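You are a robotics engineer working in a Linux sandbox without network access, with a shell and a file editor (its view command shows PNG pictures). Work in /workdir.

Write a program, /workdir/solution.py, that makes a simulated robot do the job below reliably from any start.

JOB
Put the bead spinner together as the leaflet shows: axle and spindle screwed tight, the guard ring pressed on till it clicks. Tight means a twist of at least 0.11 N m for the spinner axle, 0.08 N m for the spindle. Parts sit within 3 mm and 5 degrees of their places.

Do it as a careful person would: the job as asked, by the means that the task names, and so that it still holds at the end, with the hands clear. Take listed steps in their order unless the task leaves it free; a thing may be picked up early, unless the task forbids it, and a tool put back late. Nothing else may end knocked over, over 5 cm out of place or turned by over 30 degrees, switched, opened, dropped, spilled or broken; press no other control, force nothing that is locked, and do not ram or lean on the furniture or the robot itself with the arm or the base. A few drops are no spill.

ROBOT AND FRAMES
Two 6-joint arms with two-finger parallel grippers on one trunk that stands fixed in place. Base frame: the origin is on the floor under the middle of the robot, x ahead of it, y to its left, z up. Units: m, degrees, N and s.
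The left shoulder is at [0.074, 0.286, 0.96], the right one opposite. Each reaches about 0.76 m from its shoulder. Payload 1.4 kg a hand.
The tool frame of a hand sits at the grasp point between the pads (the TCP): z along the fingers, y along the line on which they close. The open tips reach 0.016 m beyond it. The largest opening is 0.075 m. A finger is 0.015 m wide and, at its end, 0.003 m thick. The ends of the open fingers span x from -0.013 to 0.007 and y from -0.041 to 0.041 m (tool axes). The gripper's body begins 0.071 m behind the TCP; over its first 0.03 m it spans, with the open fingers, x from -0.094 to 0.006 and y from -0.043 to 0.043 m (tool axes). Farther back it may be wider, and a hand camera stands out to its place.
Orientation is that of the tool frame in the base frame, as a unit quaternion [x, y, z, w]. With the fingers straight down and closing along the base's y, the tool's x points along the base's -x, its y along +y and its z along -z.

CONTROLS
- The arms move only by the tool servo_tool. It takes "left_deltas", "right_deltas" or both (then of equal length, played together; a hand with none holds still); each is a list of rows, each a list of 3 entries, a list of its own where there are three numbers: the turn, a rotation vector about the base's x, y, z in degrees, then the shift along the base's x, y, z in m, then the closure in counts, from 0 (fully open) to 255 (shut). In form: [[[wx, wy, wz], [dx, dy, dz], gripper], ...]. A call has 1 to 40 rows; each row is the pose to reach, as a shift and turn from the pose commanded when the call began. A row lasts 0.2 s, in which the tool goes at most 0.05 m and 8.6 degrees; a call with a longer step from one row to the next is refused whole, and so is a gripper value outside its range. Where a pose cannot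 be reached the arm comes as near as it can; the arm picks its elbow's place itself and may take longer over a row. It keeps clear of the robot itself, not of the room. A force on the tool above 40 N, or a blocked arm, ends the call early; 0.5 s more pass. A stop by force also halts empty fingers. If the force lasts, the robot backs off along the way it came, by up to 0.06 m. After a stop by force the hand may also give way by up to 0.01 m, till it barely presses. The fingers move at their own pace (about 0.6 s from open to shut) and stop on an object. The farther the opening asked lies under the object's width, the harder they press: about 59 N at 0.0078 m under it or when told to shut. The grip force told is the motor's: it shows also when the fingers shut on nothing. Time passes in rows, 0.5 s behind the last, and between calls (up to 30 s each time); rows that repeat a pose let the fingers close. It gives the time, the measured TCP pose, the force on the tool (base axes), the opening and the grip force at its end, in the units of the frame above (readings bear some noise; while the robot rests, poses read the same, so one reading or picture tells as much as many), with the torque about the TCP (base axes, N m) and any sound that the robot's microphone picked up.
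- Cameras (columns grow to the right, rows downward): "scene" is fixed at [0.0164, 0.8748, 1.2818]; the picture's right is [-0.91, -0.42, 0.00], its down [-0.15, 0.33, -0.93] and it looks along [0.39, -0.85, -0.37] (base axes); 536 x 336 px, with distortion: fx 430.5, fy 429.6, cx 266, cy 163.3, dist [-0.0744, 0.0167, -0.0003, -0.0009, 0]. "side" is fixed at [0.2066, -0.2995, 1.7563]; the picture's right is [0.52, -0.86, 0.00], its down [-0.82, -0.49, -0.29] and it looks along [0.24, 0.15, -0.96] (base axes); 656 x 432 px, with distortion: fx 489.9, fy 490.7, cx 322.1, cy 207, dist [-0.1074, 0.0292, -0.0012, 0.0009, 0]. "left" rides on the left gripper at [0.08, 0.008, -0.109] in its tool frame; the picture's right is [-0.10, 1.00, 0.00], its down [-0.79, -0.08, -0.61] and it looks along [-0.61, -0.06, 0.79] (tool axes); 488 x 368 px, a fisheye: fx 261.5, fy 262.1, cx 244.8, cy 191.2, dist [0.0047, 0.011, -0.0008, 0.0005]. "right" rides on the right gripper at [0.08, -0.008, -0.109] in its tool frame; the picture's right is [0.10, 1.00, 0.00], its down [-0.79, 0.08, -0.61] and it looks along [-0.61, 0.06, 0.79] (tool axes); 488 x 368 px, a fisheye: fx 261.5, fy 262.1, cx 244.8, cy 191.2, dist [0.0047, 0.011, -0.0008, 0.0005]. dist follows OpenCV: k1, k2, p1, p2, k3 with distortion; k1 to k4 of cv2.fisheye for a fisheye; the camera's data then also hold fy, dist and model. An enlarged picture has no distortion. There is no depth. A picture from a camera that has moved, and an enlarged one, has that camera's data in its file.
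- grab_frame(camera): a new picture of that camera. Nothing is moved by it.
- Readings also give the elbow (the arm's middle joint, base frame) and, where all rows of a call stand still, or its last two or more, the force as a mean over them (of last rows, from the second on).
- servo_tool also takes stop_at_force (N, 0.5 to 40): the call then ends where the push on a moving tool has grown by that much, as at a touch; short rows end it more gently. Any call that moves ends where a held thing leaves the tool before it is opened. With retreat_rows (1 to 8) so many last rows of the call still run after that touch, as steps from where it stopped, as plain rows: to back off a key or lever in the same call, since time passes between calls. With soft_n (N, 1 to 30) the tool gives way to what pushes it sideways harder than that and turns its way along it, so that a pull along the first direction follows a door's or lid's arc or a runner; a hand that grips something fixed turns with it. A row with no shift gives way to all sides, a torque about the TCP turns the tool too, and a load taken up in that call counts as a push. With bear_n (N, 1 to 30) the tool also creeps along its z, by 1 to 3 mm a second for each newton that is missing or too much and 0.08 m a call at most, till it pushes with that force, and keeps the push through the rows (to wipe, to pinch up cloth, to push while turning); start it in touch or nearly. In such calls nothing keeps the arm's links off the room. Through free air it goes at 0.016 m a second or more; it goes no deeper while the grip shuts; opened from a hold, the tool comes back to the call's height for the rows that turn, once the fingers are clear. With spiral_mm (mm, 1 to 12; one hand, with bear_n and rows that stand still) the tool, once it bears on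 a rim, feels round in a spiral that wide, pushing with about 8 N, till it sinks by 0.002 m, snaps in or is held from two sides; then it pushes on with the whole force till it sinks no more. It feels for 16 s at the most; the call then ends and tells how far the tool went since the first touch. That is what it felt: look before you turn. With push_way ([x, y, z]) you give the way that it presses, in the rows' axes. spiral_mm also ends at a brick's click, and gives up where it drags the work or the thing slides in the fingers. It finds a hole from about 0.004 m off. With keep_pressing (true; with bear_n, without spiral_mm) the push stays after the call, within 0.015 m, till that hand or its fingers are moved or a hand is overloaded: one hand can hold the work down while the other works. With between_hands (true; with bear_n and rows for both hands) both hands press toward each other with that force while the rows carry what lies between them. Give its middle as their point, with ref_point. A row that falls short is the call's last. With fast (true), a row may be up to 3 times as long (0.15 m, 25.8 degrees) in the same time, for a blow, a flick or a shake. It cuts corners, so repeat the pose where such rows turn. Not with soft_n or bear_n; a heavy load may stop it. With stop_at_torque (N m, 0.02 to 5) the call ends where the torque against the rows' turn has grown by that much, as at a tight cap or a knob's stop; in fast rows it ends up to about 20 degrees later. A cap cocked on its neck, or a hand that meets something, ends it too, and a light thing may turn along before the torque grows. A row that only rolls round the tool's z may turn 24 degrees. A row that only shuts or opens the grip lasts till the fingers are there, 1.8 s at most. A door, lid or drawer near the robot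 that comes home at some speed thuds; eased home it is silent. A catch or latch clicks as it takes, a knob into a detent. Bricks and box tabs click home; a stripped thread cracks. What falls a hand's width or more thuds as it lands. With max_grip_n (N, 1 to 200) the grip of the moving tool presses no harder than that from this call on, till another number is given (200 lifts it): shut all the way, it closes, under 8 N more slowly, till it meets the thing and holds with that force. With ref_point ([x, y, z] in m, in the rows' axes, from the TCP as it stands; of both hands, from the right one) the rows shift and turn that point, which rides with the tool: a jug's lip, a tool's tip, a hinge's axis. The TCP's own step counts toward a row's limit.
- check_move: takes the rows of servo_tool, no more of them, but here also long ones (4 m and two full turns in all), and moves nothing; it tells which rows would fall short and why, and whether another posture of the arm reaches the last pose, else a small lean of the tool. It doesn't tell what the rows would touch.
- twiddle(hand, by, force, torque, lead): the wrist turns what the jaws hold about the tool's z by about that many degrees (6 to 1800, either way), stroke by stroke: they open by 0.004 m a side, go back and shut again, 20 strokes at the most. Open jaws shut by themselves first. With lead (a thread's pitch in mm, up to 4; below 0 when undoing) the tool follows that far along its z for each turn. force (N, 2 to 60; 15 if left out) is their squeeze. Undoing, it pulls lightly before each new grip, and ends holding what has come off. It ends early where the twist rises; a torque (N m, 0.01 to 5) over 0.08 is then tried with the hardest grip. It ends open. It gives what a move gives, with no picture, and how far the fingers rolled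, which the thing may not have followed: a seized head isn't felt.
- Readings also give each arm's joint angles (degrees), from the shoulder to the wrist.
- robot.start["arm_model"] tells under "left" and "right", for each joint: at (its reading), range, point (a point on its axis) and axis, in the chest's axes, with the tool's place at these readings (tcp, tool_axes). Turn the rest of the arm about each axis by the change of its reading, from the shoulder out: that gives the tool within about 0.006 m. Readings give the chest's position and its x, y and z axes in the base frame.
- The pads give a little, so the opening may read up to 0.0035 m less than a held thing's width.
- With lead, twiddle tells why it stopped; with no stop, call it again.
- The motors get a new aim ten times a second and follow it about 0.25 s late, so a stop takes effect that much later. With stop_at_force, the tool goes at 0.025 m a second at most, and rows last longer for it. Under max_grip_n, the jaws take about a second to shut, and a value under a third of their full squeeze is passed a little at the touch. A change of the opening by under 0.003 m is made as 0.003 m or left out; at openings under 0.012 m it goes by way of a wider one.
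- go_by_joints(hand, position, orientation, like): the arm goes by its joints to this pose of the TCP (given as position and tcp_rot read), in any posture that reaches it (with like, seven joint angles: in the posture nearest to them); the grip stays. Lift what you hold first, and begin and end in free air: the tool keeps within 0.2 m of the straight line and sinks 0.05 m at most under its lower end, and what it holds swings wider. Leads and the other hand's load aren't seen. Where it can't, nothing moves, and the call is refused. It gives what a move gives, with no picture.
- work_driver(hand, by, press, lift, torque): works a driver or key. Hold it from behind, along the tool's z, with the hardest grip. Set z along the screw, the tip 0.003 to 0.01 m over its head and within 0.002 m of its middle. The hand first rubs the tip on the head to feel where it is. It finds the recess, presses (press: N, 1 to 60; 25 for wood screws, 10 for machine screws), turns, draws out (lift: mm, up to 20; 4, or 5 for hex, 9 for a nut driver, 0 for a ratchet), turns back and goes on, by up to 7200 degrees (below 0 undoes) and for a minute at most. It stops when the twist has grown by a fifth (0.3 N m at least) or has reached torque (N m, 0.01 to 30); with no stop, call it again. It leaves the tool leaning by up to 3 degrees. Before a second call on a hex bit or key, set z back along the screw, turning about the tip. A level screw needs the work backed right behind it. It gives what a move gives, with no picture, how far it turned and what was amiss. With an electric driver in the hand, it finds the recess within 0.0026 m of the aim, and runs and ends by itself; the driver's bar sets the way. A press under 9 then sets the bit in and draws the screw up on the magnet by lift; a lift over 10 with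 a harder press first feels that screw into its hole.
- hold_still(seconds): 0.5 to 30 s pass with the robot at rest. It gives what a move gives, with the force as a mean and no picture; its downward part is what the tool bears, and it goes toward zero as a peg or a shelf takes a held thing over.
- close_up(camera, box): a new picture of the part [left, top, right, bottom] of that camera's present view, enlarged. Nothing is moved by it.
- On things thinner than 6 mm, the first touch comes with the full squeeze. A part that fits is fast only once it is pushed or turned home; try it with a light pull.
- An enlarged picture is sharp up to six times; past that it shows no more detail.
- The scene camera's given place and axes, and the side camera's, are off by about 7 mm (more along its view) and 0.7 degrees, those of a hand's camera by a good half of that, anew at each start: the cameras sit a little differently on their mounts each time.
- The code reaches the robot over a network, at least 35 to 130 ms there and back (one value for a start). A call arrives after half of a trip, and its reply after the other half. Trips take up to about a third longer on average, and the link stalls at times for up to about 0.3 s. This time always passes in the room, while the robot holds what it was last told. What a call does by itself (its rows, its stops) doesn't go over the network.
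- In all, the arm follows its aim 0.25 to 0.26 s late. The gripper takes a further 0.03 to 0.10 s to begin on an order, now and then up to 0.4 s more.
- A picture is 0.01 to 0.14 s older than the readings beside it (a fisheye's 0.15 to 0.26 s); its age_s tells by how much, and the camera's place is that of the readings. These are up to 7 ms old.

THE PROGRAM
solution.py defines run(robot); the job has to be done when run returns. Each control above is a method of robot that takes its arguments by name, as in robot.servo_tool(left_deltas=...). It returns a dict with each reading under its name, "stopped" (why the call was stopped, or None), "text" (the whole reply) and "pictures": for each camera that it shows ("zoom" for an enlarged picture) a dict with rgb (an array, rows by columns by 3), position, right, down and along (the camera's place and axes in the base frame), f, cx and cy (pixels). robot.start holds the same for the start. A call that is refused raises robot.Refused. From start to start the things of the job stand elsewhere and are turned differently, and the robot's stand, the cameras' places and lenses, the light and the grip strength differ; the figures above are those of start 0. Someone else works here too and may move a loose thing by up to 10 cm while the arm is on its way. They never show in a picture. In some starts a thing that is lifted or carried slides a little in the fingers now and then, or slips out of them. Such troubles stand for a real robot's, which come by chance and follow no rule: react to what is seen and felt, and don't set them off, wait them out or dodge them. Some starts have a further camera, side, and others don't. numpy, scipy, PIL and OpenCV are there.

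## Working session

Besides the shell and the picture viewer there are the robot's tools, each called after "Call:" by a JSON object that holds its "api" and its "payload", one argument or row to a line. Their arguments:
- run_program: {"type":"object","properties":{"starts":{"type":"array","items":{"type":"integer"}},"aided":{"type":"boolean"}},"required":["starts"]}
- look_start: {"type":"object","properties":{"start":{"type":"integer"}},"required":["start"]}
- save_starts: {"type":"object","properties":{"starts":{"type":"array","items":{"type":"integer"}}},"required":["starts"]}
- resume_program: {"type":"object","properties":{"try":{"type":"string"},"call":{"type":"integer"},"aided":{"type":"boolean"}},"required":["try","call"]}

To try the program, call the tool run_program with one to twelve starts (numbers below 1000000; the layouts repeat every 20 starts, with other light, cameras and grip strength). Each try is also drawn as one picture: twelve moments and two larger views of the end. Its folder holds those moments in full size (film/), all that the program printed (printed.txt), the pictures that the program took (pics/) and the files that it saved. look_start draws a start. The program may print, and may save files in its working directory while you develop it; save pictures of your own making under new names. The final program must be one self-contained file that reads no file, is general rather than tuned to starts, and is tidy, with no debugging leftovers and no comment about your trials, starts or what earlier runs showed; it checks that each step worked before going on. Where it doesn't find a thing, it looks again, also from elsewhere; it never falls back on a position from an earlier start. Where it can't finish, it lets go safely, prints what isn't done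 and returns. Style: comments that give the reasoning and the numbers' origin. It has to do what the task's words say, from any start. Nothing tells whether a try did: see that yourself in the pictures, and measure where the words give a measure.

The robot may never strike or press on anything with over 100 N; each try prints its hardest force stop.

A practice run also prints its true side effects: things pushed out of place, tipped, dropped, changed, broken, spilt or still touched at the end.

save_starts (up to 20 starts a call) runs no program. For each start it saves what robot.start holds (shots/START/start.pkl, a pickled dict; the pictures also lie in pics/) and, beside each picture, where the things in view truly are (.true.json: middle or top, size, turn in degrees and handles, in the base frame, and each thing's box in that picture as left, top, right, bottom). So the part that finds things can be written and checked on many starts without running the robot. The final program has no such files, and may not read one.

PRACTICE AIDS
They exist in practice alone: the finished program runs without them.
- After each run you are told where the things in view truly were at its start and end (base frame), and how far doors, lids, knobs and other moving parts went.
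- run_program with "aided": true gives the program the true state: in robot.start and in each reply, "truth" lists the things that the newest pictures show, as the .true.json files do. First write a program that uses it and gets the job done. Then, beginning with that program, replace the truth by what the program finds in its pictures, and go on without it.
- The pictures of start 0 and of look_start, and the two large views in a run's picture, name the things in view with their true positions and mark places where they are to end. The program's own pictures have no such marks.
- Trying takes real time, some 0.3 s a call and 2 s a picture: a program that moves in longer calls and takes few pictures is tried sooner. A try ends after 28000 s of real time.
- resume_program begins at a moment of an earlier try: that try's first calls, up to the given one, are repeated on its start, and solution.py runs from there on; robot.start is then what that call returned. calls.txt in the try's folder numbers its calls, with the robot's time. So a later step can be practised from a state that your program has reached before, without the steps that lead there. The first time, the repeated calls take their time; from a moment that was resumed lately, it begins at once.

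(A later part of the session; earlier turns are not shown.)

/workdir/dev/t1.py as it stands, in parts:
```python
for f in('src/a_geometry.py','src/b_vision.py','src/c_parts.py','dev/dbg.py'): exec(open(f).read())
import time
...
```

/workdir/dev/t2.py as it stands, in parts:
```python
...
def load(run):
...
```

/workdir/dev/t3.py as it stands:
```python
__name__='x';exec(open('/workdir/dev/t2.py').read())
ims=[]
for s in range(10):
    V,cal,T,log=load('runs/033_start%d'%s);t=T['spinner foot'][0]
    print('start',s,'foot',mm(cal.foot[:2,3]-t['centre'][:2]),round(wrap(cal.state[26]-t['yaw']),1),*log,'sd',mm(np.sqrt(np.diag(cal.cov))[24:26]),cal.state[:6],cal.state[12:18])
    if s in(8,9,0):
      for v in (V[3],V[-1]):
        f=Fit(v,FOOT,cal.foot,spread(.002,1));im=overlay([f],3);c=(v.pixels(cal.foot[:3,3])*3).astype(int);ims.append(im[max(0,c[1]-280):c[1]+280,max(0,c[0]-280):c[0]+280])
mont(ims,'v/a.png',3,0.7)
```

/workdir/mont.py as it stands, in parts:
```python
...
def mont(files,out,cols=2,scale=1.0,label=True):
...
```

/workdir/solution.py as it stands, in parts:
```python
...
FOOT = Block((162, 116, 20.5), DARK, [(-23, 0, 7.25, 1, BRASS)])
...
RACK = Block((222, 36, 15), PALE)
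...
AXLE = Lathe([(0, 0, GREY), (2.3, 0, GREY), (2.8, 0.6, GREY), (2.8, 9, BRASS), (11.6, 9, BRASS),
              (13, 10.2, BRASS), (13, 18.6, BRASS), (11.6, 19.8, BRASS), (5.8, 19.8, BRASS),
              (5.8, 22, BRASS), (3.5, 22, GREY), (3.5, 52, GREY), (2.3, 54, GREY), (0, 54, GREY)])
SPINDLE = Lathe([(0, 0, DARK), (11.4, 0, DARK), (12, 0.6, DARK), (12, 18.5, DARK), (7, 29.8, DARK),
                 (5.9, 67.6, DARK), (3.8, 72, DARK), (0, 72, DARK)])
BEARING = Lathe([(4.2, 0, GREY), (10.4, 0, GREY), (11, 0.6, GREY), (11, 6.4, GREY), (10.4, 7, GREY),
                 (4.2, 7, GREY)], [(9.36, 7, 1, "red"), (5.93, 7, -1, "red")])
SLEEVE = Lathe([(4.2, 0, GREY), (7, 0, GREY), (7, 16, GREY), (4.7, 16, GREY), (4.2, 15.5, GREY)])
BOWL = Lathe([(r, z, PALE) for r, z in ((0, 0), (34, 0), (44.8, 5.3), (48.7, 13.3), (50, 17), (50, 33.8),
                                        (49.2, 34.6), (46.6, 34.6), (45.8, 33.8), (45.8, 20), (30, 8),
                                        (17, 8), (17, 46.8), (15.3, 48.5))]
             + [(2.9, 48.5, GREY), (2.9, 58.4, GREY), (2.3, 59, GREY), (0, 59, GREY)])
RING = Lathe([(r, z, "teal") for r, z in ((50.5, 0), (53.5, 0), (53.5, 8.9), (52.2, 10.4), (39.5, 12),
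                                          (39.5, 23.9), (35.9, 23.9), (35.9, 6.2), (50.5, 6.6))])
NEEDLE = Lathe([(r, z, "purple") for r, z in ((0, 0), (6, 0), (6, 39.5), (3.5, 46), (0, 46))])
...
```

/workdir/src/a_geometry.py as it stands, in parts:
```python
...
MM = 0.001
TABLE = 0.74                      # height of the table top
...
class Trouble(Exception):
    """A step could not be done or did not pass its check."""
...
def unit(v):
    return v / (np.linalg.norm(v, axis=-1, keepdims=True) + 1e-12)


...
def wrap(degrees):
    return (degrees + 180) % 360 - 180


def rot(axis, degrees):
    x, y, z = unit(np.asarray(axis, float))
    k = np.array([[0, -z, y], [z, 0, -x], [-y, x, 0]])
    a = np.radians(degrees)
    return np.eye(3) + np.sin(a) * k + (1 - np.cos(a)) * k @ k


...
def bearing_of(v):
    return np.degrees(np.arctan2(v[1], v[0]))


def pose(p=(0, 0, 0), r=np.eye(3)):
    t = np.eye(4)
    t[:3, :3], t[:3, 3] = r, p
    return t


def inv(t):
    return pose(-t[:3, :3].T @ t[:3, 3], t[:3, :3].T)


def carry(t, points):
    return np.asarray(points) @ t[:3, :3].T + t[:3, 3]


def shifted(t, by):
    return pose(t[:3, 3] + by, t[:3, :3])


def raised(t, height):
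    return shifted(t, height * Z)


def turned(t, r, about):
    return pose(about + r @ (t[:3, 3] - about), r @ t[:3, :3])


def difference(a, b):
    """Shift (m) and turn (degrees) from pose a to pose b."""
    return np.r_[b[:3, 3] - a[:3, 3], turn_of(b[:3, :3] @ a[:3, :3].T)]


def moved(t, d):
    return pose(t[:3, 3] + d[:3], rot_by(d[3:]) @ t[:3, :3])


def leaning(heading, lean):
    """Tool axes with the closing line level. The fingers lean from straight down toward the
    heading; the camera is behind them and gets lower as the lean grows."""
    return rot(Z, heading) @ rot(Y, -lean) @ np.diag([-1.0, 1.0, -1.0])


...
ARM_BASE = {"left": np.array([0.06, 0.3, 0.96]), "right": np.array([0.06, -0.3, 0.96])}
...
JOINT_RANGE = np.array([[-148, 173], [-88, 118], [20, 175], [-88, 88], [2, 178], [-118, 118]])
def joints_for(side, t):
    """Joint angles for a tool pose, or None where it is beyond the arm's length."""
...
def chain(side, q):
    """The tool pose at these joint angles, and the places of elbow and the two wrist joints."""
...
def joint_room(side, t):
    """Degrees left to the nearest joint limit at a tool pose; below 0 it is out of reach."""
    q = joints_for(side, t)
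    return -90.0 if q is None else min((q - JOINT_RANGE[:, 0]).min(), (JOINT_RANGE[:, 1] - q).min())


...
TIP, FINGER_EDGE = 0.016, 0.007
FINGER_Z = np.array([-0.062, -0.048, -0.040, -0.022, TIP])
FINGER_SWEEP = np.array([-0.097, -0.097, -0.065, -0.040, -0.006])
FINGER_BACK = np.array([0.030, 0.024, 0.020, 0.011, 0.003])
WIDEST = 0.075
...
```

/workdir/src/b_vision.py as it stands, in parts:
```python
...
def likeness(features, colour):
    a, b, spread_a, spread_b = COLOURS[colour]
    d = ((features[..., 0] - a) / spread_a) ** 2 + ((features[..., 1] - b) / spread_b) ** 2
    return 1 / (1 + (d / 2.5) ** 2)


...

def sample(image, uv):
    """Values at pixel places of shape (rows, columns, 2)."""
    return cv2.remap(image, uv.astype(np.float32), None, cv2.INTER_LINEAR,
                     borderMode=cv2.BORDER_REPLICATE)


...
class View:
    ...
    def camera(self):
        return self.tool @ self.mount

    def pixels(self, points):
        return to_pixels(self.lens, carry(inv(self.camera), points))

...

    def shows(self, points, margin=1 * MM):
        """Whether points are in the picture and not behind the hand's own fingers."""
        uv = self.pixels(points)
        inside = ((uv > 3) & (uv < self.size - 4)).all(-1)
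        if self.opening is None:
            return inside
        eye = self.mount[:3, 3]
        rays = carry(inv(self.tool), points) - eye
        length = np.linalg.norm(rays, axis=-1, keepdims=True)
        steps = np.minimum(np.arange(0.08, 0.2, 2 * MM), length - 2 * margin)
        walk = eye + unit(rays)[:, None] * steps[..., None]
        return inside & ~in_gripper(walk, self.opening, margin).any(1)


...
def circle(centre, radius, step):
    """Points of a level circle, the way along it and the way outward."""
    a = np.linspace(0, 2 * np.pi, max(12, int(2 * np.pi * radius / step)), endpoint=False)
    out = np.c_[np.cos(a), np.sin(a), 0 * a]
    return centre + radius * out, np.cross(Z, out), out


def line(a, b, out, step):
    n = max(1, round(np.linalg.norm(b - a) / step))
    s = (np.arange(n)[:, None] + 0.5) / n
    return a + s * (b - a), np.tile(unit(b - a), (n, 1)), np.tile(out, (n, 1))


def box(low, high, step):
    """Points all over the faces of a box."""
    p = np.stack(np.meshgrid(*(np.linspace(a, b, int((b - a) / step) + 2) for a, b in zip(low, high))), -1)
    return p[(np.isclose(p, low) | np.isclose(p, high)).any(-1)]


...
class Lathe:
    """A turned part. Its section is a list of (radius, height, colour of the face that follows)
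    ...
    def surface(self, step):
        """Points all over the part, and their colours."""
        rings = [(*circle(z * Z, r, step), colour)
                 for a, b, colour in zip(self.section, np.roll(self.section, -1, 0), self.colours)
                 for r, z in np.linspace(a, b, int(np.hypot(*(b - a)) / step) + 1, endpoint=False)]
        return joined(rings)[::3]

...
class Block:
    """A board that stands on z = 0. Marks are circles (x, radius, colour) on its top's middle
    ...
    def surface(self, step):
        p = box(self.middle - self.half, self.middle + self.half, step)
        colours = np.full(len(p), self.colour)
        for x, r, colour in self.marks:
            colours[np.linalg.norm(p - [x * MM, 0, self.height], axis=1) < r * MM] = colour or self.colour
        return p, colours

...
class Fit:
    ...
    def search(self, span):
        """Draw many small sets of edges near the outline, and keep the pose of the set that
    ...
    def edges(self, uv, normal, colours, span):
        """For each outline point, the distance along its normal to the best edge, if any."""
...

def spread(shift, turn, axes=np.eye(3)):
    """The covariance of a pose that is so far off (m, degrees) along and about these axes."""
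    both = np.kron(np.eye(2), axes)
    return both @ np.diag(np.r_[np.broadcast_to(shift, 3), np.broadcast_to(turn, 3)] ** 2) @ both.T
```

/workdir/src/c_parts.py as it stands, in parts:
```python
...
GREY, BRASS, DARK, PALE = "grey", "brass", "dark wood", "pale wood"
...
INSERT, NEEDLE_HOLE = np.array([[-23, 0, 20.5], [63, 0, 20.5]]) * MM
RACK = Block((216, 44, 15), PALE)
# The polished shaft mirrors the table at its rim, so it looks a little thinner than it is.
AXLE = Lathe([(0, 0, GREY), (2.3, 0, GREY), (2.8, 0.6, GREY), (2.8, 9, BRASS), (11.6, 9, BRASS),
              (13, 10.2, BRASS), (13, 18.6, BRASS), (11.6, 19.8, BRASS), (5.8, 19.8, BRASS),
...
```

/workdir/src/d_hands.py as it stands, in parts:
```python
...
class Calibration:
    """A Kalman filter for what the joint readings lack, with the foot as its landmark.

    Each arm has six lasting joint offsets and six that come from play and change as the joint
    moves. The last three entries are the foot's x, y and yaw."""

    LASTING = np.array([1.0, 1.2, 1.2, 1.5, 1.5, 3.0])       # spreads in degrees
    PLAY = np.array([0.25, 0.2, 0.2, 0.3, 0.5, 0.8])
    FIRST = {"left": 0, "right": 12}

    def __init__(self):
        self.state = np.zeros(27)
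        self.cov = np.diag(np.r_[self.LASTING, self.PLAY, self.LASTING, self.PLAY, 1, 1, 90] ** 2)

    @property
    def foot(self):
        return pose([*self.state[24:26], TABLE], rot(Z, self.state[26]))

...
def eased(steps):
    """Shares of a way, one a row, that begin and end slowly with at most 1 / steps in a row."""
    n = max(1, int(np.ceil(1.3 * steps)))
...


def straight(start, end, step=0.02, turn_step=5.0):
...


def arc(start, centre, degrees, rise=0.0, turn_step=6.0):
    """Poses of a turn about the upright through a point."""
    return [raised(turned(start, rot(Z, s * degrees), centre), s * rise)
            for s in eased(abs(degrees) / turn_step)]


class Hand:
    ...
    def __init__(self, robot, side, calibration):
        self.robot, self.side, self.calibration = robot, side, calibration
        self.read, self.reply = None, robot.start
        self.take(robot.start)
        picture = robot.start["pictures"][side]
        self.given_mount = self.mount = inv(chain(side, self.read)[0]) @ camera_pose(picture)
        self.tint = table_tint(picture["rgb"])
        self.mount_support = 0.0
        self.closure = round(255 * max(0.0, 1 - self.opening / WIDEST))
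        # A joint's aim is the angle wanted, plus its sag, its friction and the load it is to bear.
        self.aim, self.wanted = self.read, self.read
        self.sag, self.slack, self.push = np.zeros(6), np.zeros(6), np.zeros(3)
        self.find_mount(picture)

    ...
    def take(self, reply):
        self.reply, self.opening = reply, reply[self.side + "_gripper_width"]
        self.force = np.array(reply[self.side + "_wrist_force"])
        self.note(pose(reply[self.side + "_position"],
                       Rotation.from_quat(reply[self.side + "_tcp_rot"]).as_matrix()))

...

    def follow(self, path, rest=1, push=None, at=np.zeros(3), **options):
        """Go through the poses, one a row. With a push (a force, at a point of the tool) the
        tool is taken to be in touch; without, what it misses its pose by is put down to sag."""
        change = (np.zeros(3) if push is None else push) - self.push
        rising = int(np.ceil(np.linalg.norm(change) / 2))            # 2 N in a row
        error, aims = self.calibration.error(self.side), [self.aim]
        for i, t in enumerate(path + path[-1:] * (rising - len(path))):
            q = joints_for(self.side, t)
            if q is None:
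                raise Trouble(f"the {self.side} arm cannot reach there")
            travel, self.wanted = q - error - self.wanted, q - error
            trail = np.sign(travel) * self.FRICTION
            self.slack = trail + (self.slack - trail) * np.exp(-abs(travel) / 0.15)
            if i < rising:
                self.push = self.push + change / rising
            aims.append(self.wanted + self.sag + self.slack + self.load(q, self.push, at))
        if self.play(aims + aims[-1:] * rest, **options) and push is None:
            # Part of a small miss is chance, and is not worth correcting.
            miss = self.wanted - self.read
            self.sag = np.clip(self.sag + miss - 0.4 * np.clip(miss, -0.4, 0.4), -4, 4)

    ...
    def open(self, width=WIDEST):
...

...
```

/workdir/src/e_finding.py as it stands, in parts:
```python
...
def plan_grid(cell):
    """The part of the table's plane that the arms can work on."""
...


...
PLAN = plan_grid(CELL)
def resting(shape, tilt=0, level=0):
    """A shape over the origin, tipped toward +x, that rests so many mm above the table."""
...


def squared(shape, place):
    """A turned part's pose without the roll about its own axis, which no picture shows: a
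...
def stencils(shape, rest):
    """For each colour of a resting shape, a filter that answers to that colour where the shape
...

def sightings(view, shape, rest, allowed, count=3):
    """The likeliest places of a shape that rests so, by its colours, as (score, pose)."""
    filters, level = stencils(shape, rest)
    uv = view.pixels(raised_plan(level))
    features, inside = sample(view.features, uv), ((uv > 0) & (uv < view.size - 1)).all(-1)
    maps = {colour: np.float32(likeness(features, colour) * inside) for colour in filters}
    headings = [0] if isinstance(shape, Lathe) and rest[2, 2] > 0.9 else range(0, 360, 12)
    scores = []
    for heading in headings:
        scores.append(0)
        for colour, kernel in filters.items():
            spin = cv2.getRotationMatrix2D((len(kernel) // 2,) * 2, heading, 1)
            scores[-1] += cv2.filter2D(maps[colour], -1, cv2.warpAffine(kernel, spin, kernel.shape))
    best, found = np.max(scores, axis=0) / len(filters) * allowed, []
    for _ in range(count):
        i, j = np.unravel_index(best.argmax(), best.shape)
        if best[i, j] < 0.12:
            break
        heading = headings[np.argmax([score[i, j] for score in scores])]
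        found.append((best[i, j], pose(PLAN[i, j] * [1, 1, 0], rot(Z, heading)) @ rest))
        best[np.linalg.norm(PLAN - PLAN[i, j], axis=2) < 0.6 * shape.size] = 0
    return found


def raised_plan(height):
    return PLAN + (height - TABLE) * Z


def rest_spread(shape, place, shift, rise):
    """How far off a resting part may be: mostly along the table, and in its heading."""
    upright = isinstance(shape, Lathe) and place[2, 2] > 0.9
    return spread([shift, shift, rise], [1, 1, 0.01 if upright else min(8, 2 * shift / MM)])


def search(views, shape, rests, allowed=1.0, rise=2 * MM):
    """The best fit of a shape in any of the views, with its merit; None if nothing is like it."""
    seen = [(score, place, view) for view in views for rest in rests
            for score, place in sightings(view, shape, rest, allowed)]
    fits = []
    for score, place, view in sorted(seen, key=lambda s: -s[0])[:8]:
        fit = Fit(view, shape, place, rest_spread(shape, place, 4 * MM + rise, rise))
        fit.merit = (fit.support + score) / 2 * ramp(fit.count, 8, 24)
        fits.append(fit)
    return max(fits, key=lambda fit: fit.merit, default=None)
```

```bash
cd /workdir && python - <<'E'
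s=open('src/d_hands.py').read()
s=s.replace('''    LASTING = np.array([1.0, 1.2, 1.2, 1.5, 1.5, 3.0])       # spreads in degrees
''','''    # Spreads in degrees. The tool is read much better in place than in direction, so the offsets
    # that tip it come with others that keep it where it is.
    LASTING = np.array([0.6, 0.5, 0.5, 0.9, 1.4, 2.5])
    TIPPING = np.array([-0.4, 1.25, -1.05, 1.45, 0, 0])
''')
s=s.replace('''1, 1, 90] ** 2)
''','''1, 1, 90] ** 2)
        for i in self.FIRST.values():
            self.cov[i:i + 6, i:i + 6] += np.outer(self.TIPPING, self.TIPPING)
''')
open('src/d_hands.py','w').write(s)
E
sed -i 's/^mont.*//' dev/t3.py; python dev/t3.py | cut -c1-130
```

```text
start 0 foot [8.59 0.21] 0.1 m0.84 0.97/102 0.89/98 0.90/125 0.92/132 0.87/120 0.95/146 0.79/84 sd [1.69 2.26] [ 0.35 -0.77  0.36 
start 1 foot [-2.38 -1.72] -0.6 m0.73 0.83/98 0.81/83 0.87/110 0.96/156 0.86/131 0.94/137 0.78/86 sd [1.96 2.27] [-0.98  0.83 -1.0
start 2 foot [4.97 1.2 ] -1.0 m0.85 0.87/101 0.90/79 0.91/171 0.96/69 0.78/83 sd [2.4  2.16] [ 0.71 -2.36  1.97 -3.95 -0.4   1.77]
start 3 foot [2.87 3.91] -0.2 m0.71 0.75/81 0.89/79 0.91/102 0.93/157 0.87/103 0.95/145 0.66/150 sd [2.21 2.17] [-0.08 -0.09 -0.08
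start 4 foot [ 8.24 -5.96] -1.3 m0.77 0.88/95 0.88/105 0.89/123 0.92/133 0.86/103 0.93/149 0.81/85 sd [1.91 2.36] [-0.1  -1.12  0.
start 5 foot [-3.77 -1.14] -0.3 m0.72 0.80/89 0.85/73 0.86/122 0.92/156 0.87/111 0.99/142 0.78/83 sd [1.87 2.25] [-0.63  0.57 -0.5
start 6 foot [8.39 1.4 ] -0.3 m0.83 0.76/100 0.91/87 0.91/115 0.82/163 0.88/119 0.99/144 0.82/95 sd [2.09 2.05] [ 0.58 -1.35  0.95
start 7 foot [-6.18 -3.19] -1.4 m0.78 0.88/124 0.83/112 0.99/134 0.80/83 0.92/78 0.85/151 0.90/132 sd [1.91 2.22] [ 0.57  0.24 -0.
start 8 foot [-10.72 -11.82] -1.8 m0.80 0.90/110 0.89/111 0.93/151 0.83/129 0.68/91 0.62/138 0.82/173 sd [2.58 3.2 ] [ 0.87 -0.22 
start 9 foot [5.55 0.36] -0.7 m0.75 0.79/136 0.94/130 0.88/145 0.93/86 0.92/95 0.98/132 0.73/128 sd [2.03 2.32] [ 0.24 -1.01  0.84
```

```bash
cd /workdir && for d in $(grep -l "^25 " runs/02[0-2]*/printed.txt runs/019*/printed.txt 2>/dev/null); do echo $d; cut -c1-150 $d | awk 'NR<4||NR%2==0' | head -16; done | tail -18; grep -E "^1[0-3] " -A1 runs/018*/printed.txt runs/017*/printed.txt | cut -c1-200 | tail -8; head -20 runs/032*/printed.txt | cut -c1-170 | tail -13
```

```text
runs/019_start10/printed.txt
 foot right gap [-0.49  2.71  0.54  0.24  0.48  0.3 ] sup 0.84/155 left [ 0.02  0.03  0.06 -0.08  0.27  0.03] sd [0.07 0.25 0.13 0.08 0.21 0.08]
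 t 387.1 p [455.17 -87.66 778.93] F [-0.8  1.   0.2] Tq [-0.01, -0.04, 0.03] w 0.0247 g 49.7  
0 [ 2.14  2.55  5.17  0.99  0.02 -0.67] [-0.88 -0.11 -9.86 -0.08] 0.18 -143.0 -100.0 [0.457, -0.102]
1 [ 1.98  2.56  5.22  1.01 -0.34 -0.88] [-5.46 -1.63 -9.77 -0.4 ] 0.17 -143.0 -100.0 [0.457, -0.102]
3 [ 2.69  1.85  5.76  1.13 -0.18 -0.94] [-1.71 -0.88 -9.69 -0.12] 0.3 -143.0 -100.0 [0.457, -0.102]
5 [ 2.67  2.22  5.75  1.17 -0.25 -2.26] [-3.49 -0.68 -9.7  -0.34] 0.47 -143.0 -100.0 [0.456, -0.102]
7 [ 3.9   2.46  5.89  1.18 -0.59 -1.97] [-2.83 -0.46 -9.9  -0.28] 0.44 -143.0 -100.0 [0.456, -0.102]
9 [ 4.79  2.99  6.13  1.08 -0.9  -1.91] [ -1.65   0.36 -10.1   -0.25] 0.36 -143.0 -100.0 [0.456, -0.102]
11 [ 5.82  3.26  5.65  0.98 -0.99 -1.43] [  0.19   0.75 -10.62  -0.15] 0.32 -143.0 -100.0 [0.456, -0.102]
13 [ 6.48  3.6   6.06  1.1  -1.39 -1.96] [ -1.04   0.68 -10.75  -0.24] 0.34 -143.0 -100.0 [0.456, -0.102]
15 [ 7.17  3.34  5.95  1.42 -1.69 -2.94] [ -1.48   0.89 -11.09  -0.33] 0.46 -143.0 -100.0 [0.456, -0.102]
17 [ 8.11  3.37  5.77  1.11 -2.08 -2.81] [ -0.59   1.41 -11.52  -0.33] 0.41 -143.0 -100.0 [0.456, -0.102]
19 [ 8.08  3.09  5.53  0.86 -2.38 -1.86] [ -1.35   0.18 -11.84  -0.16] 0.31 -143.0 -100.0 [0.456, -0.102]
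21 [ 9.26  2.09  6.    0.71 -2.68 -1.74] [ -1.76  -0.39 -11.76  -0.06] 0.22 -143.0 -100.0 [0.456, -0.102]
23 [ 9.18  1.74  5.7   0.69 -2.78 -2.9 ] [ -1.43   0.68 -11.87  -0.24] 0.42 -143.0 -101.0 [0.456, -0.102]
25 [ 9.62  0.87  5.29  0.47 -3.29 -3.17] [ -2.16   0.09 -12.09  -0.18] 0.43 -143.0 -101.0 [0.456, -0.102]
held t 1035.0 p [478.58 -51.89 833.56] F [-0.7  0.5  2.3] Tq [0.03, 0.03, -0.11] w 0.0031 g 30.0  
[-0.71 -0.4  -0.54  0.32 -0.04 -0.32]
   T spindle [0.466, -0.082, 0.858] yaw 101.0 tilt 4 [0.821, 0.895] 
   T guard ring [0.463, -0.082, 0.814] yaw 139.0 tilt 4 [0.797, 0.832] 
R right hand would fall short: row 19, 20, 21, 22, 23, 24 (row 19: the arm would meet the other arm; short by 0.0 m and 5.0 degrees; no clear posture reaches the last pos
every row is in reach
grip 0.052 0.0117 0.02
0 [-2.68  1.48  1.12  0.26 -0.33  0.43] [0.09, 0.05, 0.06] H [0.3] -3.4 [98.0, -64.0] 1 [0.458, -0.105]
1 [-2.25  1.78  0.9  -0.08 -0.21  0.48] [0.05, 0.07, 0.07] H [0.24] -3.2 [95.0, -64.0] 1 [0.458, -0.105]
2 [-2.32  1.85  0.89 -0.02 -0.16  0.05] [0.08, 0.1, 0.08] H [0.24] -3.0 [91.0, -64.0] 1 [0.458, -0.105]
3 [-2.22  1.71  1.06  0.02 -0.15  0.18] [0.15, 0.11, 0.13] H [0.17] -3.5 [87.0, -64.0] 1 [0.458, -0.105]
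4 [-2.16  1.22  1.04  0.25 -0.21  0.02] [0.14, 0.19, 0.2] H [0.09] -2.0 [84.0, -64.0] 1 [0.458, -0.105]
5 [-2.49  1.42  1.01  0.11 -0.05 -0.1 ] [0.14, 0.12, 0.14] H [0.02] -3.8 [80.0, -64.0] 1 [0.458, -0.105]
```

```bash
cd /workdir && python - <<'E'
s=open('src/b_vision.py').read()
old=s[s.index('def spread(shift'):]
new='''def spread(shift, turn, axes=np.eye(3), lever=np.zeros(3)):
    """The covariance of a pose that is so far off (m, degrees) along and about these axes. The
    lever runs from the point that it turns about to its origin."""
    both = np.kron(np.eye(2), axes)
    both[:3, 3:] = np.cross(axes.T, lever).T * np.pi / 180
    return both @ np.diag(np.r_[np.broadcast_to(shift, 3), np.broadcast_to(turn, 3)] ** 2) @ both.T
'''
s=s.replace(old,new)
s=s.replace('''    def shows(self, points''','''    def without(self, things):
        """A mask of the picture that is 0 where these things, as (shape, pose), are."""
        mask = np.ones(self.rgb.shape[:2], np.uint8)
        for shape, place in things:
            hull = cv2.convexHull(np.int32(self.pixels(carry(place, shape.surface(5 * MM)[0]))))
            cv2.fillConvexPoly(mask, hull, 0)
        return cv2.erode(mask, np.ones((9, 9)))

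    def shows(self, points''')
s=s.replace('''    """Values at pixel places of shape (rows, columns, 2)."""
    return cv2.remap(image, uv.astype(np.float32), None, cv2.INTER_LINEAR,
                     borderMode=cv2.BORDER_REPLICATE)''','''    """Values at pixel places of shape (rows, columns, 2)."""
    return cv2.remap(image, uv.astype(np.float32), None, cv2.INTER_LINEAR, borderMode=border)''').replace('def sample(image, uv):','def sample(image, uv, border=cv2.BORDER_REPLICATE):')
open('src/b_vision.py','w').write(s)
s=open('src/e_finding.py').read()
old=s[s.index('def sightings('):s.index('    headings = [0] if')]
new='''def sightings(view, shape, rest, others, count=3):
    """The likeliest places of a shape that rests so, by its colours, as (score, pose)."""
    filters, level = stencils(shape, rest)
    uv, mask = view.pixels(PLAN + (level - TABLE) * Z), view.without(others)
    maps = {colour: sample(np.float32(likeness(view.features, colour) * mask), uv, cv2.BORDER_CONSTANT)
            for colour in filters}
'''
s=s.replace(old,new).replace(' / len(filters) * allowed, []',' / len(filters), []')
old=s[s.index('def raised_plan'):s.index('def rest_spread')]
s=s.replace(old,'')
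s=s.replace('def search(views, shape, rests, allowed=1.0, rise=2 * MM):','def search(views, shape, rests, others=(), rise=2 * MM):').replace('sightings(view, shape, rest, allowed)]','sightings(view, shape, rest, others)]')
s+='''

def clutter(views, known):
    """Points on whatever else stands on the table, and the table's front and left edges.

    Space is free where some view sees the green top through it. What is never seen free counts
    as 85 mm high, like the tallest parts of the other kit, and rises toward the middle of a wide
    patch as a leaning leaflet does."""
    cell, heights = 6 * MM, np.arange(0, 0.09, 0.01)
    grid = plan_grid(cell)
    free = np.zeros((len(heights), *grid.shape[:2]), bool)
    for view in views:
        green = (likeness(view.features, "table") > 0.3) & (view.rgb[..., 1] > 25)
        clear = cv2.erode(np.float32(green | (view.without(known) == 0)), np.ones((4, 4)))
        near = np.linalg.norm(grid - view.camera[:3, 3], axis=2) < 0.56
        for layer, height in zip(free, heights):
            layer |= near & (sample(clear, view.pixels(grid + height * Z), cv2.BORDER_CONSTANT) > 0.5)
    top = grid[cv2.morphologyEx(np.uint8(free[0]), cv2.MORPH_OPEN, np.ones((5, 5))) > 0]
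    front, left = np.percentile(top[:, 0], 1), np.percentile(top[:, 1], 99.5)
    tall = np.maximum(0.085, 1.3 * cell * distance_transform_edt(~free[0]))
    height = np.where(free.any(0), heights[free.argmax(0)], tall)
    height *= (grid[..., 0] > front + 0.02) & (grid[..., 1] < left - 0.02)
    lowest_beside = cv2.erode(height, np.ones((3, 3)))
    points = [grid[(z <= height) & (z > lowest_beside - cell) & (height > 0)] + z * Z
              for z in np.arange(cell, 0.27, cell)]
    return np.vstack(points), front, left
'''
open('src/e_finding.py','w').write(s)
E
cat > dev/t5.py <<'E'
__name__='x';exec(open('/workdir/dev/t2.py').read())
def plan_pic(P,T=None,extra=()):
    im=np.zeros((330,550,3),np.uint8);ij=lambda p:(np.int32((.46-p[...,1])/.002),np.int32((.78-p[...,0])/.002))
    for p in P[np.argsort(P[:,2])]:
        j,i=ij(p);c=cv2.applyColorMap(np.uint8([[min(255,(p[2]-TABLE)*2200+30)]]),cv2.COLORMAP_JET)[0,0][::-1];im[max(0,i-1):i+2,max(0,j-1):j+2]=c
    for n,ts in (T or {}).items():
        for t in ts:
            j,i=ij(np.array(t['centre']));cv2.circle(im,(int(j),int(i)),3,(255,255,255),-1)
    return im
if 1:
  ims=[]
  for s in sys.argv[2:]:
    V,cal,T,log=load('runs/%s_start%s'%(sys.argv[1],s));known=[(FOOT,cal.foot)]
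    for sh,rests in((RACK,[(0,0)]),(BOWL,[(0,0)]),(RING,[(0,0)]),(AXLE,[(90,0),(105,0)]),(SPINDLE,[(97,0)])):
        f=search(V[1:],sh,[resting(sh,*r) for r in rests],known);known.append((sh,squared(sh,f.pose)))
    r=known[1][1];r=r if r[0,0]>0 else r@pose(r=rot(Z,180))
    for sh,x,z in((BEARING,-90,25),(SLEEVE,-48,25),(BEARING,-6,25),(NEEDLE,81,4)): known.append((sh,pose(carry(r,[x*MM,0,z*MM]))))
    P,front,left=clutter(V,known);print(s,len(P),round(front,3),round(left,3));im=plan_pic(P,T)
    cv2.line(im,(0,int((.78-front)/.002)),(550,int((.78-front)/.002)),(0,255,0));ims.append(im)
  mont(ims,'v/a.png',3,1)
E
time python dev/t5.py 033 0 1 2 3 6 9
```

```text
0 10328 0.366 0.204
1 15522 0.312 0.27
2 20041 0.216 0.258
3 13533 0.264 0.156
6 16605 0.222 0.168
9 17602 0.318 0.354
real	5m43.286s
user	5m41.576s
sys	0m0.879s
```

View /workdir/v/a.png

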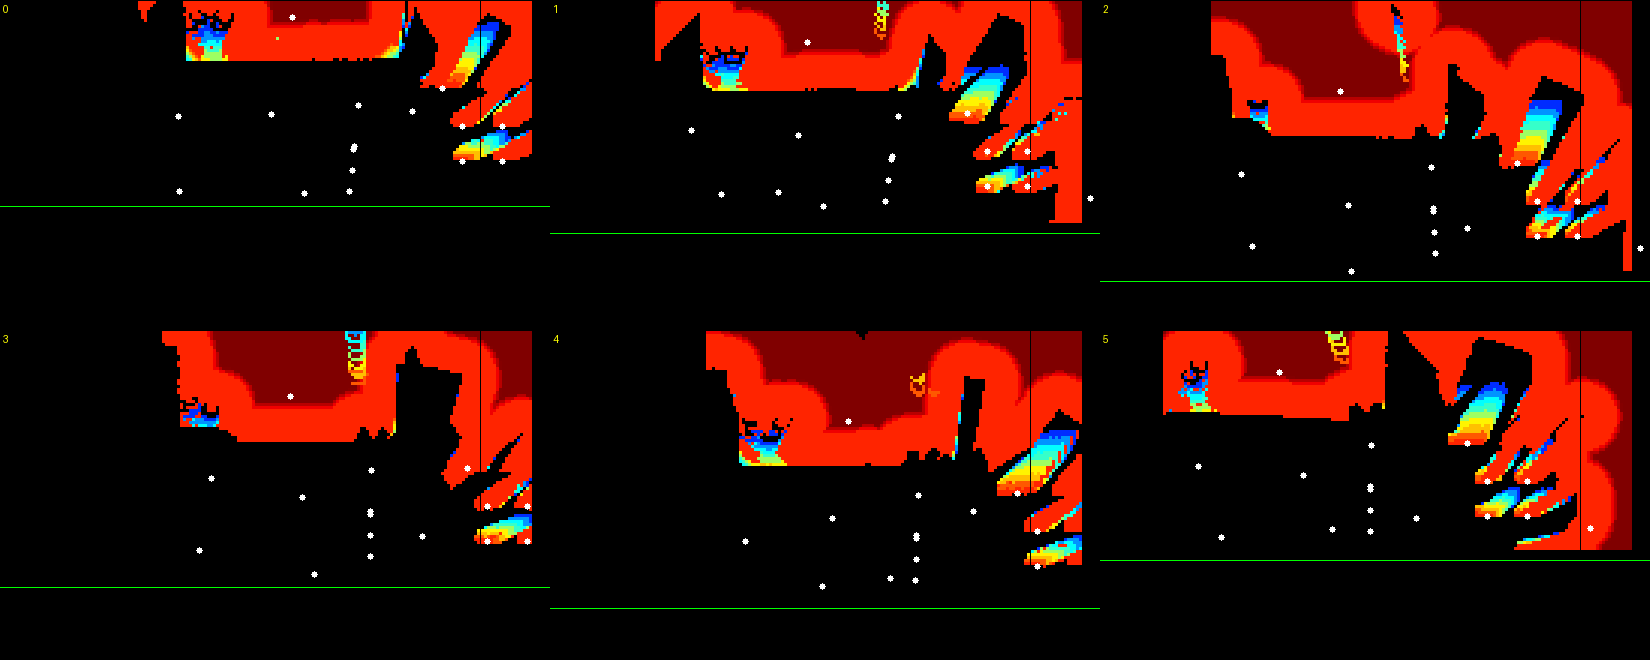

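```bash
cd /workdir && python - <<'E'
s=open('src/e_finding.py').read()
s=s.replace('''    lowest_beside =''','''    height = cv2.dilate(height, np.ones((3, 3)))       # views that disagree eat into a thing
    lowest_beside =''')
open('src/e_finding.py','w').write(s)
s=open('src/d_hands.py').read()
head=s[:s.index('    def follow(self, path')]
head=head.replace('''        self.aim, self.wanted = self.read, self.read
''','''        self.aim, self.wanted, self.rows = self.read, self.read, []
''').replace('''        self.force = np.array(reply[self.side + "_wrist_force"])
''','').replace('def arc(start, centre, degrees, rise=0.0, turn_step=6.0):','def arc(start, centre, degrees):').replace('''    return [raised(turned(start, rot(Z, s * degrees), centre), s * rise)
            for s in eased(abs(degrees) / turn_step)]
''','''    return [turned(start, rot(Z, s * degrees), centre) for s in eased(abs(degrees) / 8)]


def sweep(side, corners):
    """Poses on a way through these joint angles. Joints that turn evenly stay in their ranges."""
    way = [corners[0]] * 2
    for a, b in zip(corners, corners[1:]):
        probe = [chain(side, q)[0] for q in np.linspace(a, b, 7)]
        d = 6 * np.array([difference(*pair) for pair in zip(probe, probe[1:])]).reshape(-1, 2, 3)
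        rows = (np.linalg.norm(d, axis=2).max(0) / [0.04, 7.5]).max()
        way += list(np.linspace(a, b, int(np.ceil(rows)) + 1)[1:])
    way += [corners[-1]] * 2
    return [chain(side, np.mean(way[i:i + 3], axis=0))[0] for i in range(len(way) - 2)]


def overhead(side, t, level):
    """Joint angles over a pose at this height, drawn back and tipped as far as the arm needs."""
    up, back = raised(t, max(0.0, level - t[2, 3])), unit((ARM_BASE[side] - t[:3, 3]) * [1, 1, 0])
    for pull in np.arange(0, 0.3, 0.005):
        q = joints_for(side, shifted(up, pull * back))
        if q is not None and q[2] > JOINT_RANGE[2, 0]:
            return np.clip(q, *JOINT_RANGE.T)
    return joints_for(side, t)
''')
tail='''    def queue(self, path, push=np.zeros(3), at=np.zeros(3)):
        """Add a row for each pose, in which that point of the tool pushes with that force."""
        change = push - self.push
        rising = int(np.ceil(np.linalg.norm(change) / 3))            # 3 N in a row
        error = self.calibration.error(self.side)
        way = [joints_for(self.side, t) for t in path + path[-1:] * (rising - len(path))]
        if any(q is None for q in way):
            raise Trouble(f"the {self.side} arm cannot reach there")
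        for i, q in enumerate(way):
            travel, self.wanted = q - error - self.wanted, q - error
            trail = np.sign(travel) * self.FRICTION
            self.slack = trail + (self.slack - trail) * np.exp(-abs(travel) / 0.15)
            if i < rising:
                self.push = self.push + change / rising
            self.rows.append((self.wanted + self.sag + self.slack + self.load(q, self.push, at),
                              self.closure))

    def queue_grip(self, width):
        """Add a row that only opens or shuts; it lasts till the fingers are there."""
        aim = self.rows[-1][0] if self.rows else self.aim
        self.rows.append((aim, self.closure))
        self.closure = round(255 * (1 - width / WIDEST))
        self.rows.append((aim, self.closure))

    def play(self, **options):
        """Send the rows, within the limits of a row and of a call, and a last one to come to rest."""
        rows, self.rows = self.rows + self.rows[-1:], []
        poses, closures = [chain(self.side, self.aim)[0]], [None]
        for aim, closure in rows:
            last = poses[-1]
            d = difference(last, chain(self.side, aim)[0])
            n = int(max(np.linalg.norm(d[:3]) / 0.048, np.linalg.norm(d[3:]) / 8.4)) + 1
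            poses += [moved(last, d * (i + 1) / n) for i in range(n)]
            closures += [closure] * n
        for first in range(0, len(poses) - 1, 40):
            deltas = [self.row(poses[first], poses[i], closures[i])
                      for i in range(first + 1, min(first + 41, len(poses)))]
            self.take(self.robot.servo_tool(**{self.side + "_deltas": deltas}, **options))
            if self.reply["stopped"] or "out of reach" in self.reply["text"]:
                self.wanted, self.aim, self.push = self.read, self.read + self.sag, np.zeros(3)
                self.closure = deltas[0][2]
                raise Trouble(self.reply["stopped"] or f"the {self.side} arm fell short")
        self.aim = rows[-1][0]

    @staticmethod
    def row(start, end, closure):
        d = difference(start, end)
        return [d[3:].tolist(), d[:3].tolist(), closure]

    def can_follow(self, path):
        """Whether the robot's own check finds these poses clear of its body and its other arm."""
        rows = [self.row(self.meant, t, self.closure) for t in path[::-1][::len(path) // 40 + 1][::-1]]
        return "fall short" not in self.robot.check_move(**{self.side + "_deltas": rows})["text"]

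    @property
    def meant(self):
        """The pose that the tool was last sent to."""
        return chain(self.side, self.wanted + self.calibration.error(self.side))[0]

    def follow(self, path):
        """Go through poses in free air; what the tool then misses its pose by is put down to sag.
        Part of a small miss is chance, and is not worth correcting."""
        self.queue(path)
        self.play()
        miss = self.wanted - self.read
        self.sag = np.clip(self.sag + miss - 0.4 * np.clip(miss, -0.4, 0.4), -4, 4)

    def press(self, path, force, at):
        """Go through poses while a point of the tool pushes down so hard."""
        self.queue(path, -force * Z, at)
        self.play()

    def go(self, target, step=0.02):
        self.follow(straight(self.meant, target, step))

    def settle(self, target, within=1.0 * MM, step=0.02):
        """Go to a pose and correct what the readings show to be left."""
        for _ in range(4):
            self.go(target, step)
            if np.linalg.norm(difference(self.tool, target)[:3] * [1, 1, 0.5]) < within:
                break

    def open(self, width):
        """Take the load off where the tool has got to, and open."""
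        self.queue([self.tool if self.push.any() else self.meant])
        self.queue_grip(width)
        self.play()

    def shut(self, squeeze):
        self.queue_grip(0)
        self.play(max_grip_n=squeeze)

    def holds(self, width):
        """Whether something this wide is gripped. The pads give, so the opening reads less."""
        return self.closure == 255 and max(width - 4 * MM, 1.8 * MM) < self.opening < width + 2 * MM

    def twist(self, readings):
        """The torque against a clockwise turn, friction included, as a mean of several readings."""
        replies = [self.reply] + [self.robot.hold_still(seconds=0.5) for _ in range(readings - 1)]
        return np.mean([reply[self.side + "_wrist_torque"][2] for reply in replies])
'''
open('src/d_hands.py','w').write(head+tail)

s=open('src/c_parts.py').read()
s=s.replace('''RACK = Block((216, 44, 15), PALE)
''','''RACK = Block((216, 44, 15), PALE)
PEG = Lathe([(0, 0, GREY), (4, 0, GREY), (4, 30, GREY), (0, 30, GREY)])
''')
open('src/c_parts.py','w').write(s)
E
cat > src/f_bench.py <<'E'


# ---------------------------------------------------------------- the kit, and ways to hold it

def grip(point, lean, pad):
    """A part's pose in the tool frame when that point of the pads lies on this point of the part
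    (both in mm) and the fingers lean so far from the part's axis."""
    return inv(pose(np.array(point) * MM, leaning(0, lean)) @ pose(-np.array(pad) * MM))


class Part:
    """A part of the kit, with its seat in the foot's frame (mm), the ways (tilt, level) in which
    it may rest, and the grips (with their width in mm) in which it can be put in."""

    def __init__(self, name, shape, seat, rests, width, grips, waist=None):
        self.name, self.shape, self.seat = name, shape, np.array(seat) * MM
        self.rests = [resting(shape, *rest) for rest in rests]
        self.width, self.grips = width * MM, grips
        self.opening = min(self.width + 18 * MM, 0.052)
        self.waist = waist             # height and width (mm) at which to take it when it lies
        self.bulk = shape.surface(4 * MM)[0]
        self.place, self.mounted = None, False


def kit():
    """The parts in the leaflet's order. Levels: 25 on the rack's pegs, 20.5 on the foot."""
    def bearing(name, seat):
        # On the bare table only the very ends of the fingers can take it.
        return Part(name, BEARING, (-23, 0, seat), [(0, 25), (0, 0), (0, 15)], 22,
                    [grip((0, 0, 3.5), lean, (1, 0, 11)) for lean in (0, 10, 20, 30, 40)]
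                    + [grip((0, 0, 5), lean, (2, 0, 14)) for lean in (0, 15, 30)])

    # Axle and spindle lie on the table, so they are taken across and end up in level fingers.
    axle = Part("axle", AXLE, (-23, 0, 11.5), [(90, 0), (105, 0), (90, 20.5)], 7,
                [grip((0, 0, 40), lean, (0, 0, 9)) for lean in (64, 67, 70)], (14.4, 26))
    sleeve = Part("sleeve", SLEEVE, (-23, 0, 40.5), [(0, 25), (0, 0), (90, 0), (90, 20.5)], 14,
                  [grip((0, 0, 10), lean, (1, 0, 11)) for lean in (0, 10, 20, 30, 40)]
                  + [grip((0, 0, 8), 68, (0, 0, 12))], (8, 14))
    bowl = Part("bowl", BOWL, (-23, 0, 34), [(0, 0)], 34,
                [grip((0, 0, 40), lean, (0, 0, 8)) for lean in (5, 15, 25, 35, 45)])
    ring = Part("guard ring", RING, (-23, 0, 62), [(0, 0)], 3.6,
                [grip((0, side * 37.7, 15.5), lean, (3.5, 0, 17.5))
                 for side in (1, -1) for lean in (5, 15, 25, 35, 45)])
    spindle = Part("spindle", SPINDLE, (-23, 0, 82), [(97, 0), (97, 20.5)], 12.8,
                   [grip((0, 0, 50), lean, (0, 0, 11.5)) for lean in (70, 73, 76)], (36, 13.6))
    needle = Part("needle", NEEDLE, (63, 0, 4), [(0, 4), (90, 0), (90, 20.5)], 12,
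                  [grip((0, 0, 32), lean, (0, 0, 9)) for lean in (45, 55)], (25, 12))
    needle.bulk = np.vstack([needle.bulk, line(0.046 * Z, 0.103 * Z, X, 4 * MM)[0],
                             circle(0.097 * Z, 0.02, 4 * MM)[0]])
    return axle, bearing("first bearing", 33.5), sleeve, bearing("second bearing", 56.5), bowl, \
        ring, spindle, needle


# ---------------------------------------------------------------- choosing poses

@functools.cache
def gripper(opening):
    """Points on the fingers, the gripper's body, the wrist and the camera, in the tool frame."""
    plate = np.array([(x, y, z) for z in np.linspace(FINGER_Z[0], TIP, 17)
                      for sweep_x in [np.interp(z, FINGER_Z, FINGER_SWEEP)]
                      for x in np.linspace(sweep_x, FINGER_EDGE, int((FINGER_EDGE - sweep_x) / 0.006) + 2)
                      for y in (0, np.interp(z, FINGER_Z, FINGER_BACK))]) + opening / 2 * Y
    solids = [((-0.094, -0.045, -0.14), (0.006, 0.045, -0.066)),
              ((-0.08, -0.035, -0.2), (-0.01, 0.035, -0.14)),
              ((0.006, -0.022, -0.124), (0.094, 0.022, -0.094))]
    return np.vstack([plate, plate * [1, -1, 1]] + [box(*np.array(s), 0.012) for s in solids])


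class Space:
    """What is in the way, as a cloud of points."""

    # The front of the robot's own platform, with the margin that the robot keeps from it.
    PLATFORM = box(np.array([0.16, -0.44, 0.72]), np.array([0.175, 0.44, 0.84]), 8 * MM)
    FAR = 0.03

    def __init__(self, clouds):
        self.tree = cKDTree(np.vstack([self.PLATFORM, *clouds]))

    def distance(self, points):
        return min(self.FAR, self.tree.query(points, distance_upper_bound=self.FAR)[0].min())

    def clearance(self, tool, opening):
        """How far the hand stays from things and from the table, which the tips may come near."""
        points = gripper(round(opening, 3))
        placed = carry(tool, points)
        over_table = (placed[:, 2] - TABLE + 3 * MM * (points[:, 2] > 0.008)).min()
        return over_table if over_table < 4 * MM else min(over_table, self.distance(placed))

    def cost(self, side, tool, opening, rise=0.0):
        """What speaks against a pose and the way up from it: joints near their limits, and things
        near the hand. Points are about 4 mm apart, so anything nearer may be touching."""
        room = joint_room(side, tool)
        if room > 2 and rise:
            room = min(room, joint_room(side, raised(tool, rise)) + 3)
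        gap = self.clearance(tool, opening) if room > 2 else 0
        if gap < 4 * MM:
            return np.inf
        return np.exp((2 - room) / 10) + 1.5 * np.exp((4 * MM - gap) / (5 * MM))

    def ways(self, side, place, held, opening, rise=0.0, turns=range(-180, 180, 10)):
        """(cost, tool pose) for a part at a place in one grip, all round the part's axis."""
        tools = [place @ pose(r=rot(Z, turn)) @ inv(held) for turn in turns]
        return [(self.cost(side, tool, opening, rise), tool) for tool in tools]

    def longest_stroke(self, sides, place, grips, opening, most, rise=0.04):
        """The best clockwise stroke about a standing part: (side, first tool pose, degrees)."""
        strokes = []
        for side, held in itertools.product(sides, grips):
            costs, tools = zip(*self.ways(side, place, held, opening, rise))
            for first, steps in itertools.product(range(len(costs)), range(3, most // 10 + 1)):
                if steps <= first:
                    strokes.append((max(costs[first - steps:first + 1]) + 1.2 * most / (10 * steps),
                                    side, tools[first], 10 * steps))
        return cheapest(strokes, "no arm has room to turn it")


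def cheapest(options, lack=None):
    """The option whose first entry, its cost, is least; Trouble or None if none is possible."""
    best = min(options, key=lambda option: option[0], default=[np.inf])
    if np.isfinite(best[0]):
        return best
    if lack:
        raise Trouble(lack)


def lookout(side, point, turn=0, distance=0.33):
    """A tool pose from which a point shows in the half of the picture that the fingers leave free."""
    for lean in range(0, 60, 5):
        r = leaning(bearing_of(point - ARM_BASE[side]) + turn, lean)
        tool = pose(point - r @ ([0.08, 0, -0.109] + distance * rot(Y, -19) @ Z), r)
        if joint_room(side, tool) > 5 and tool[0, 3] > 0.2:
            return tool


PARKED = {"left": pose([0.22, 0.42, 0.98], leaning(30, 0)),
          "right": pose([0.22, -0.42, 0.98], leaning(-30, 0))}
E
cat > dev/t6.py <<'E'
exec(open('/workdir/dev/off.py').read())
import re
D=pickle.load(open('/workdir/v/body.pkl','rb'));free=[];hit=[]
for P,t in D:
    m=re.search(r'\(row (\d+): ([^;]*); short by ([\d.]+) m',t)
    if not m: continue
    k=int(m[1])-1
    if 'body' in m[2] and k>0 and float(m[3])<.012: hit.append(shifted(P[k],min(float(m[3]),.01)*X))
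S=Space([]);S.FAR=.08;print(len(gripper(.03)),len(hit))
for T in hit[::4]:
    p=carry(T,gripper(.074));print('(l%d h%d z%d y%d: %d)'%(np.degrees(np.arctan2(-T[2,0],-T[2,2])),wrap(bearing_of(T[:3,1])-90),T[2,3]*1e3,T[1,3]*1e3,S.distance(p)*1e3),end=' ')
E
python dev/t6.py
```

```text
1484 235
(l0 h-27 z800 y-86: 1) (l44 h75 z760 y109: 1) (l66 h20 z760 y-402: 1) (l14 h56 z880 y-119: 25) (l29 h64 z760 y-166: 1) (l29 h104 z760 y-17: 1) (l44 h10 z880 y-285: 48) (l14 h-85 z760 y-444: 2) (l14 h10 z800 y117: 1) (l-24 h69 z760 y-124: 1) (l29 h107 z760 y47: 2) (l29 h61 z800 y-187: 1) (l14 h16 z800 y-243: 15) (l29 h102 z760 y70: 0) (l66 h97 z760 y-146: 0) (l14 h15 z760 y-65: 2) (l0 h-10 z800 y-407: 2) (l44 h44 z760 y18: 1) (l-24 h21 z760 y-36: 1) (l0 h76 z880 y-223: 24) (l0 h66 z880 y-148: 24) (l29 h-3 z800 y-153: 6) (l44 h33 z760 y-337: 1) (l66 h23 z800 y-411: 1) (l44 h44 z880 y-138: 25) (l0 h98 z760 y-78: 0) (l66 h11 z760 y-7: 1) (l66 h-16 z760 y-111: 2) (l0 h-20 z760 y-247: 1) (l44 h49 z800 y-75: 2) (l44 h-25 z880 y-234: 23) (l66 h-10 z760 y-107: 1) (l14 h-40 z760 y-444: 3) (l0 h-18 z880 y-362: 28) (l44 h-47 z880 y-379: 31) (l84 h25 z800 y115: 21) (l0 h48 z760 y-112: 0) (l-24 h27 z760 y-17: 1) (l44 h40 z760 y53: 2) (l0 h67 z760 y-128: 0) (l-24 h72 z800 y30: 1) (l44 h-37 z880 y-436: 47) (l66 h-17 z760 y-149: 1) (l44 h78 z760 y-47: 0) (l29 h88 z760 y-26: 0) (l14 h97 z760 y-59: 1) (l14 h-66 z760 y-405: 1) (l0 h-83 z760 y-421: 2) (l14 h7 z760 y-303: 2) (l66 h38 z760 y79: 5) (l29 h26 z800 y39: 3) (l0 h-14 z760 y-25: 0) (l29 h-35 z760 y-111: 0) (l14 h51 z760 y29: 2) (l66 h26 z880 y64: 2) (l0 h97 z760 y16: 0) (l29 h49 z760 y-314: 1) (l44 h32 z760 y-47: 1) (l-24 h77 z760 y-249: 0) 
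```

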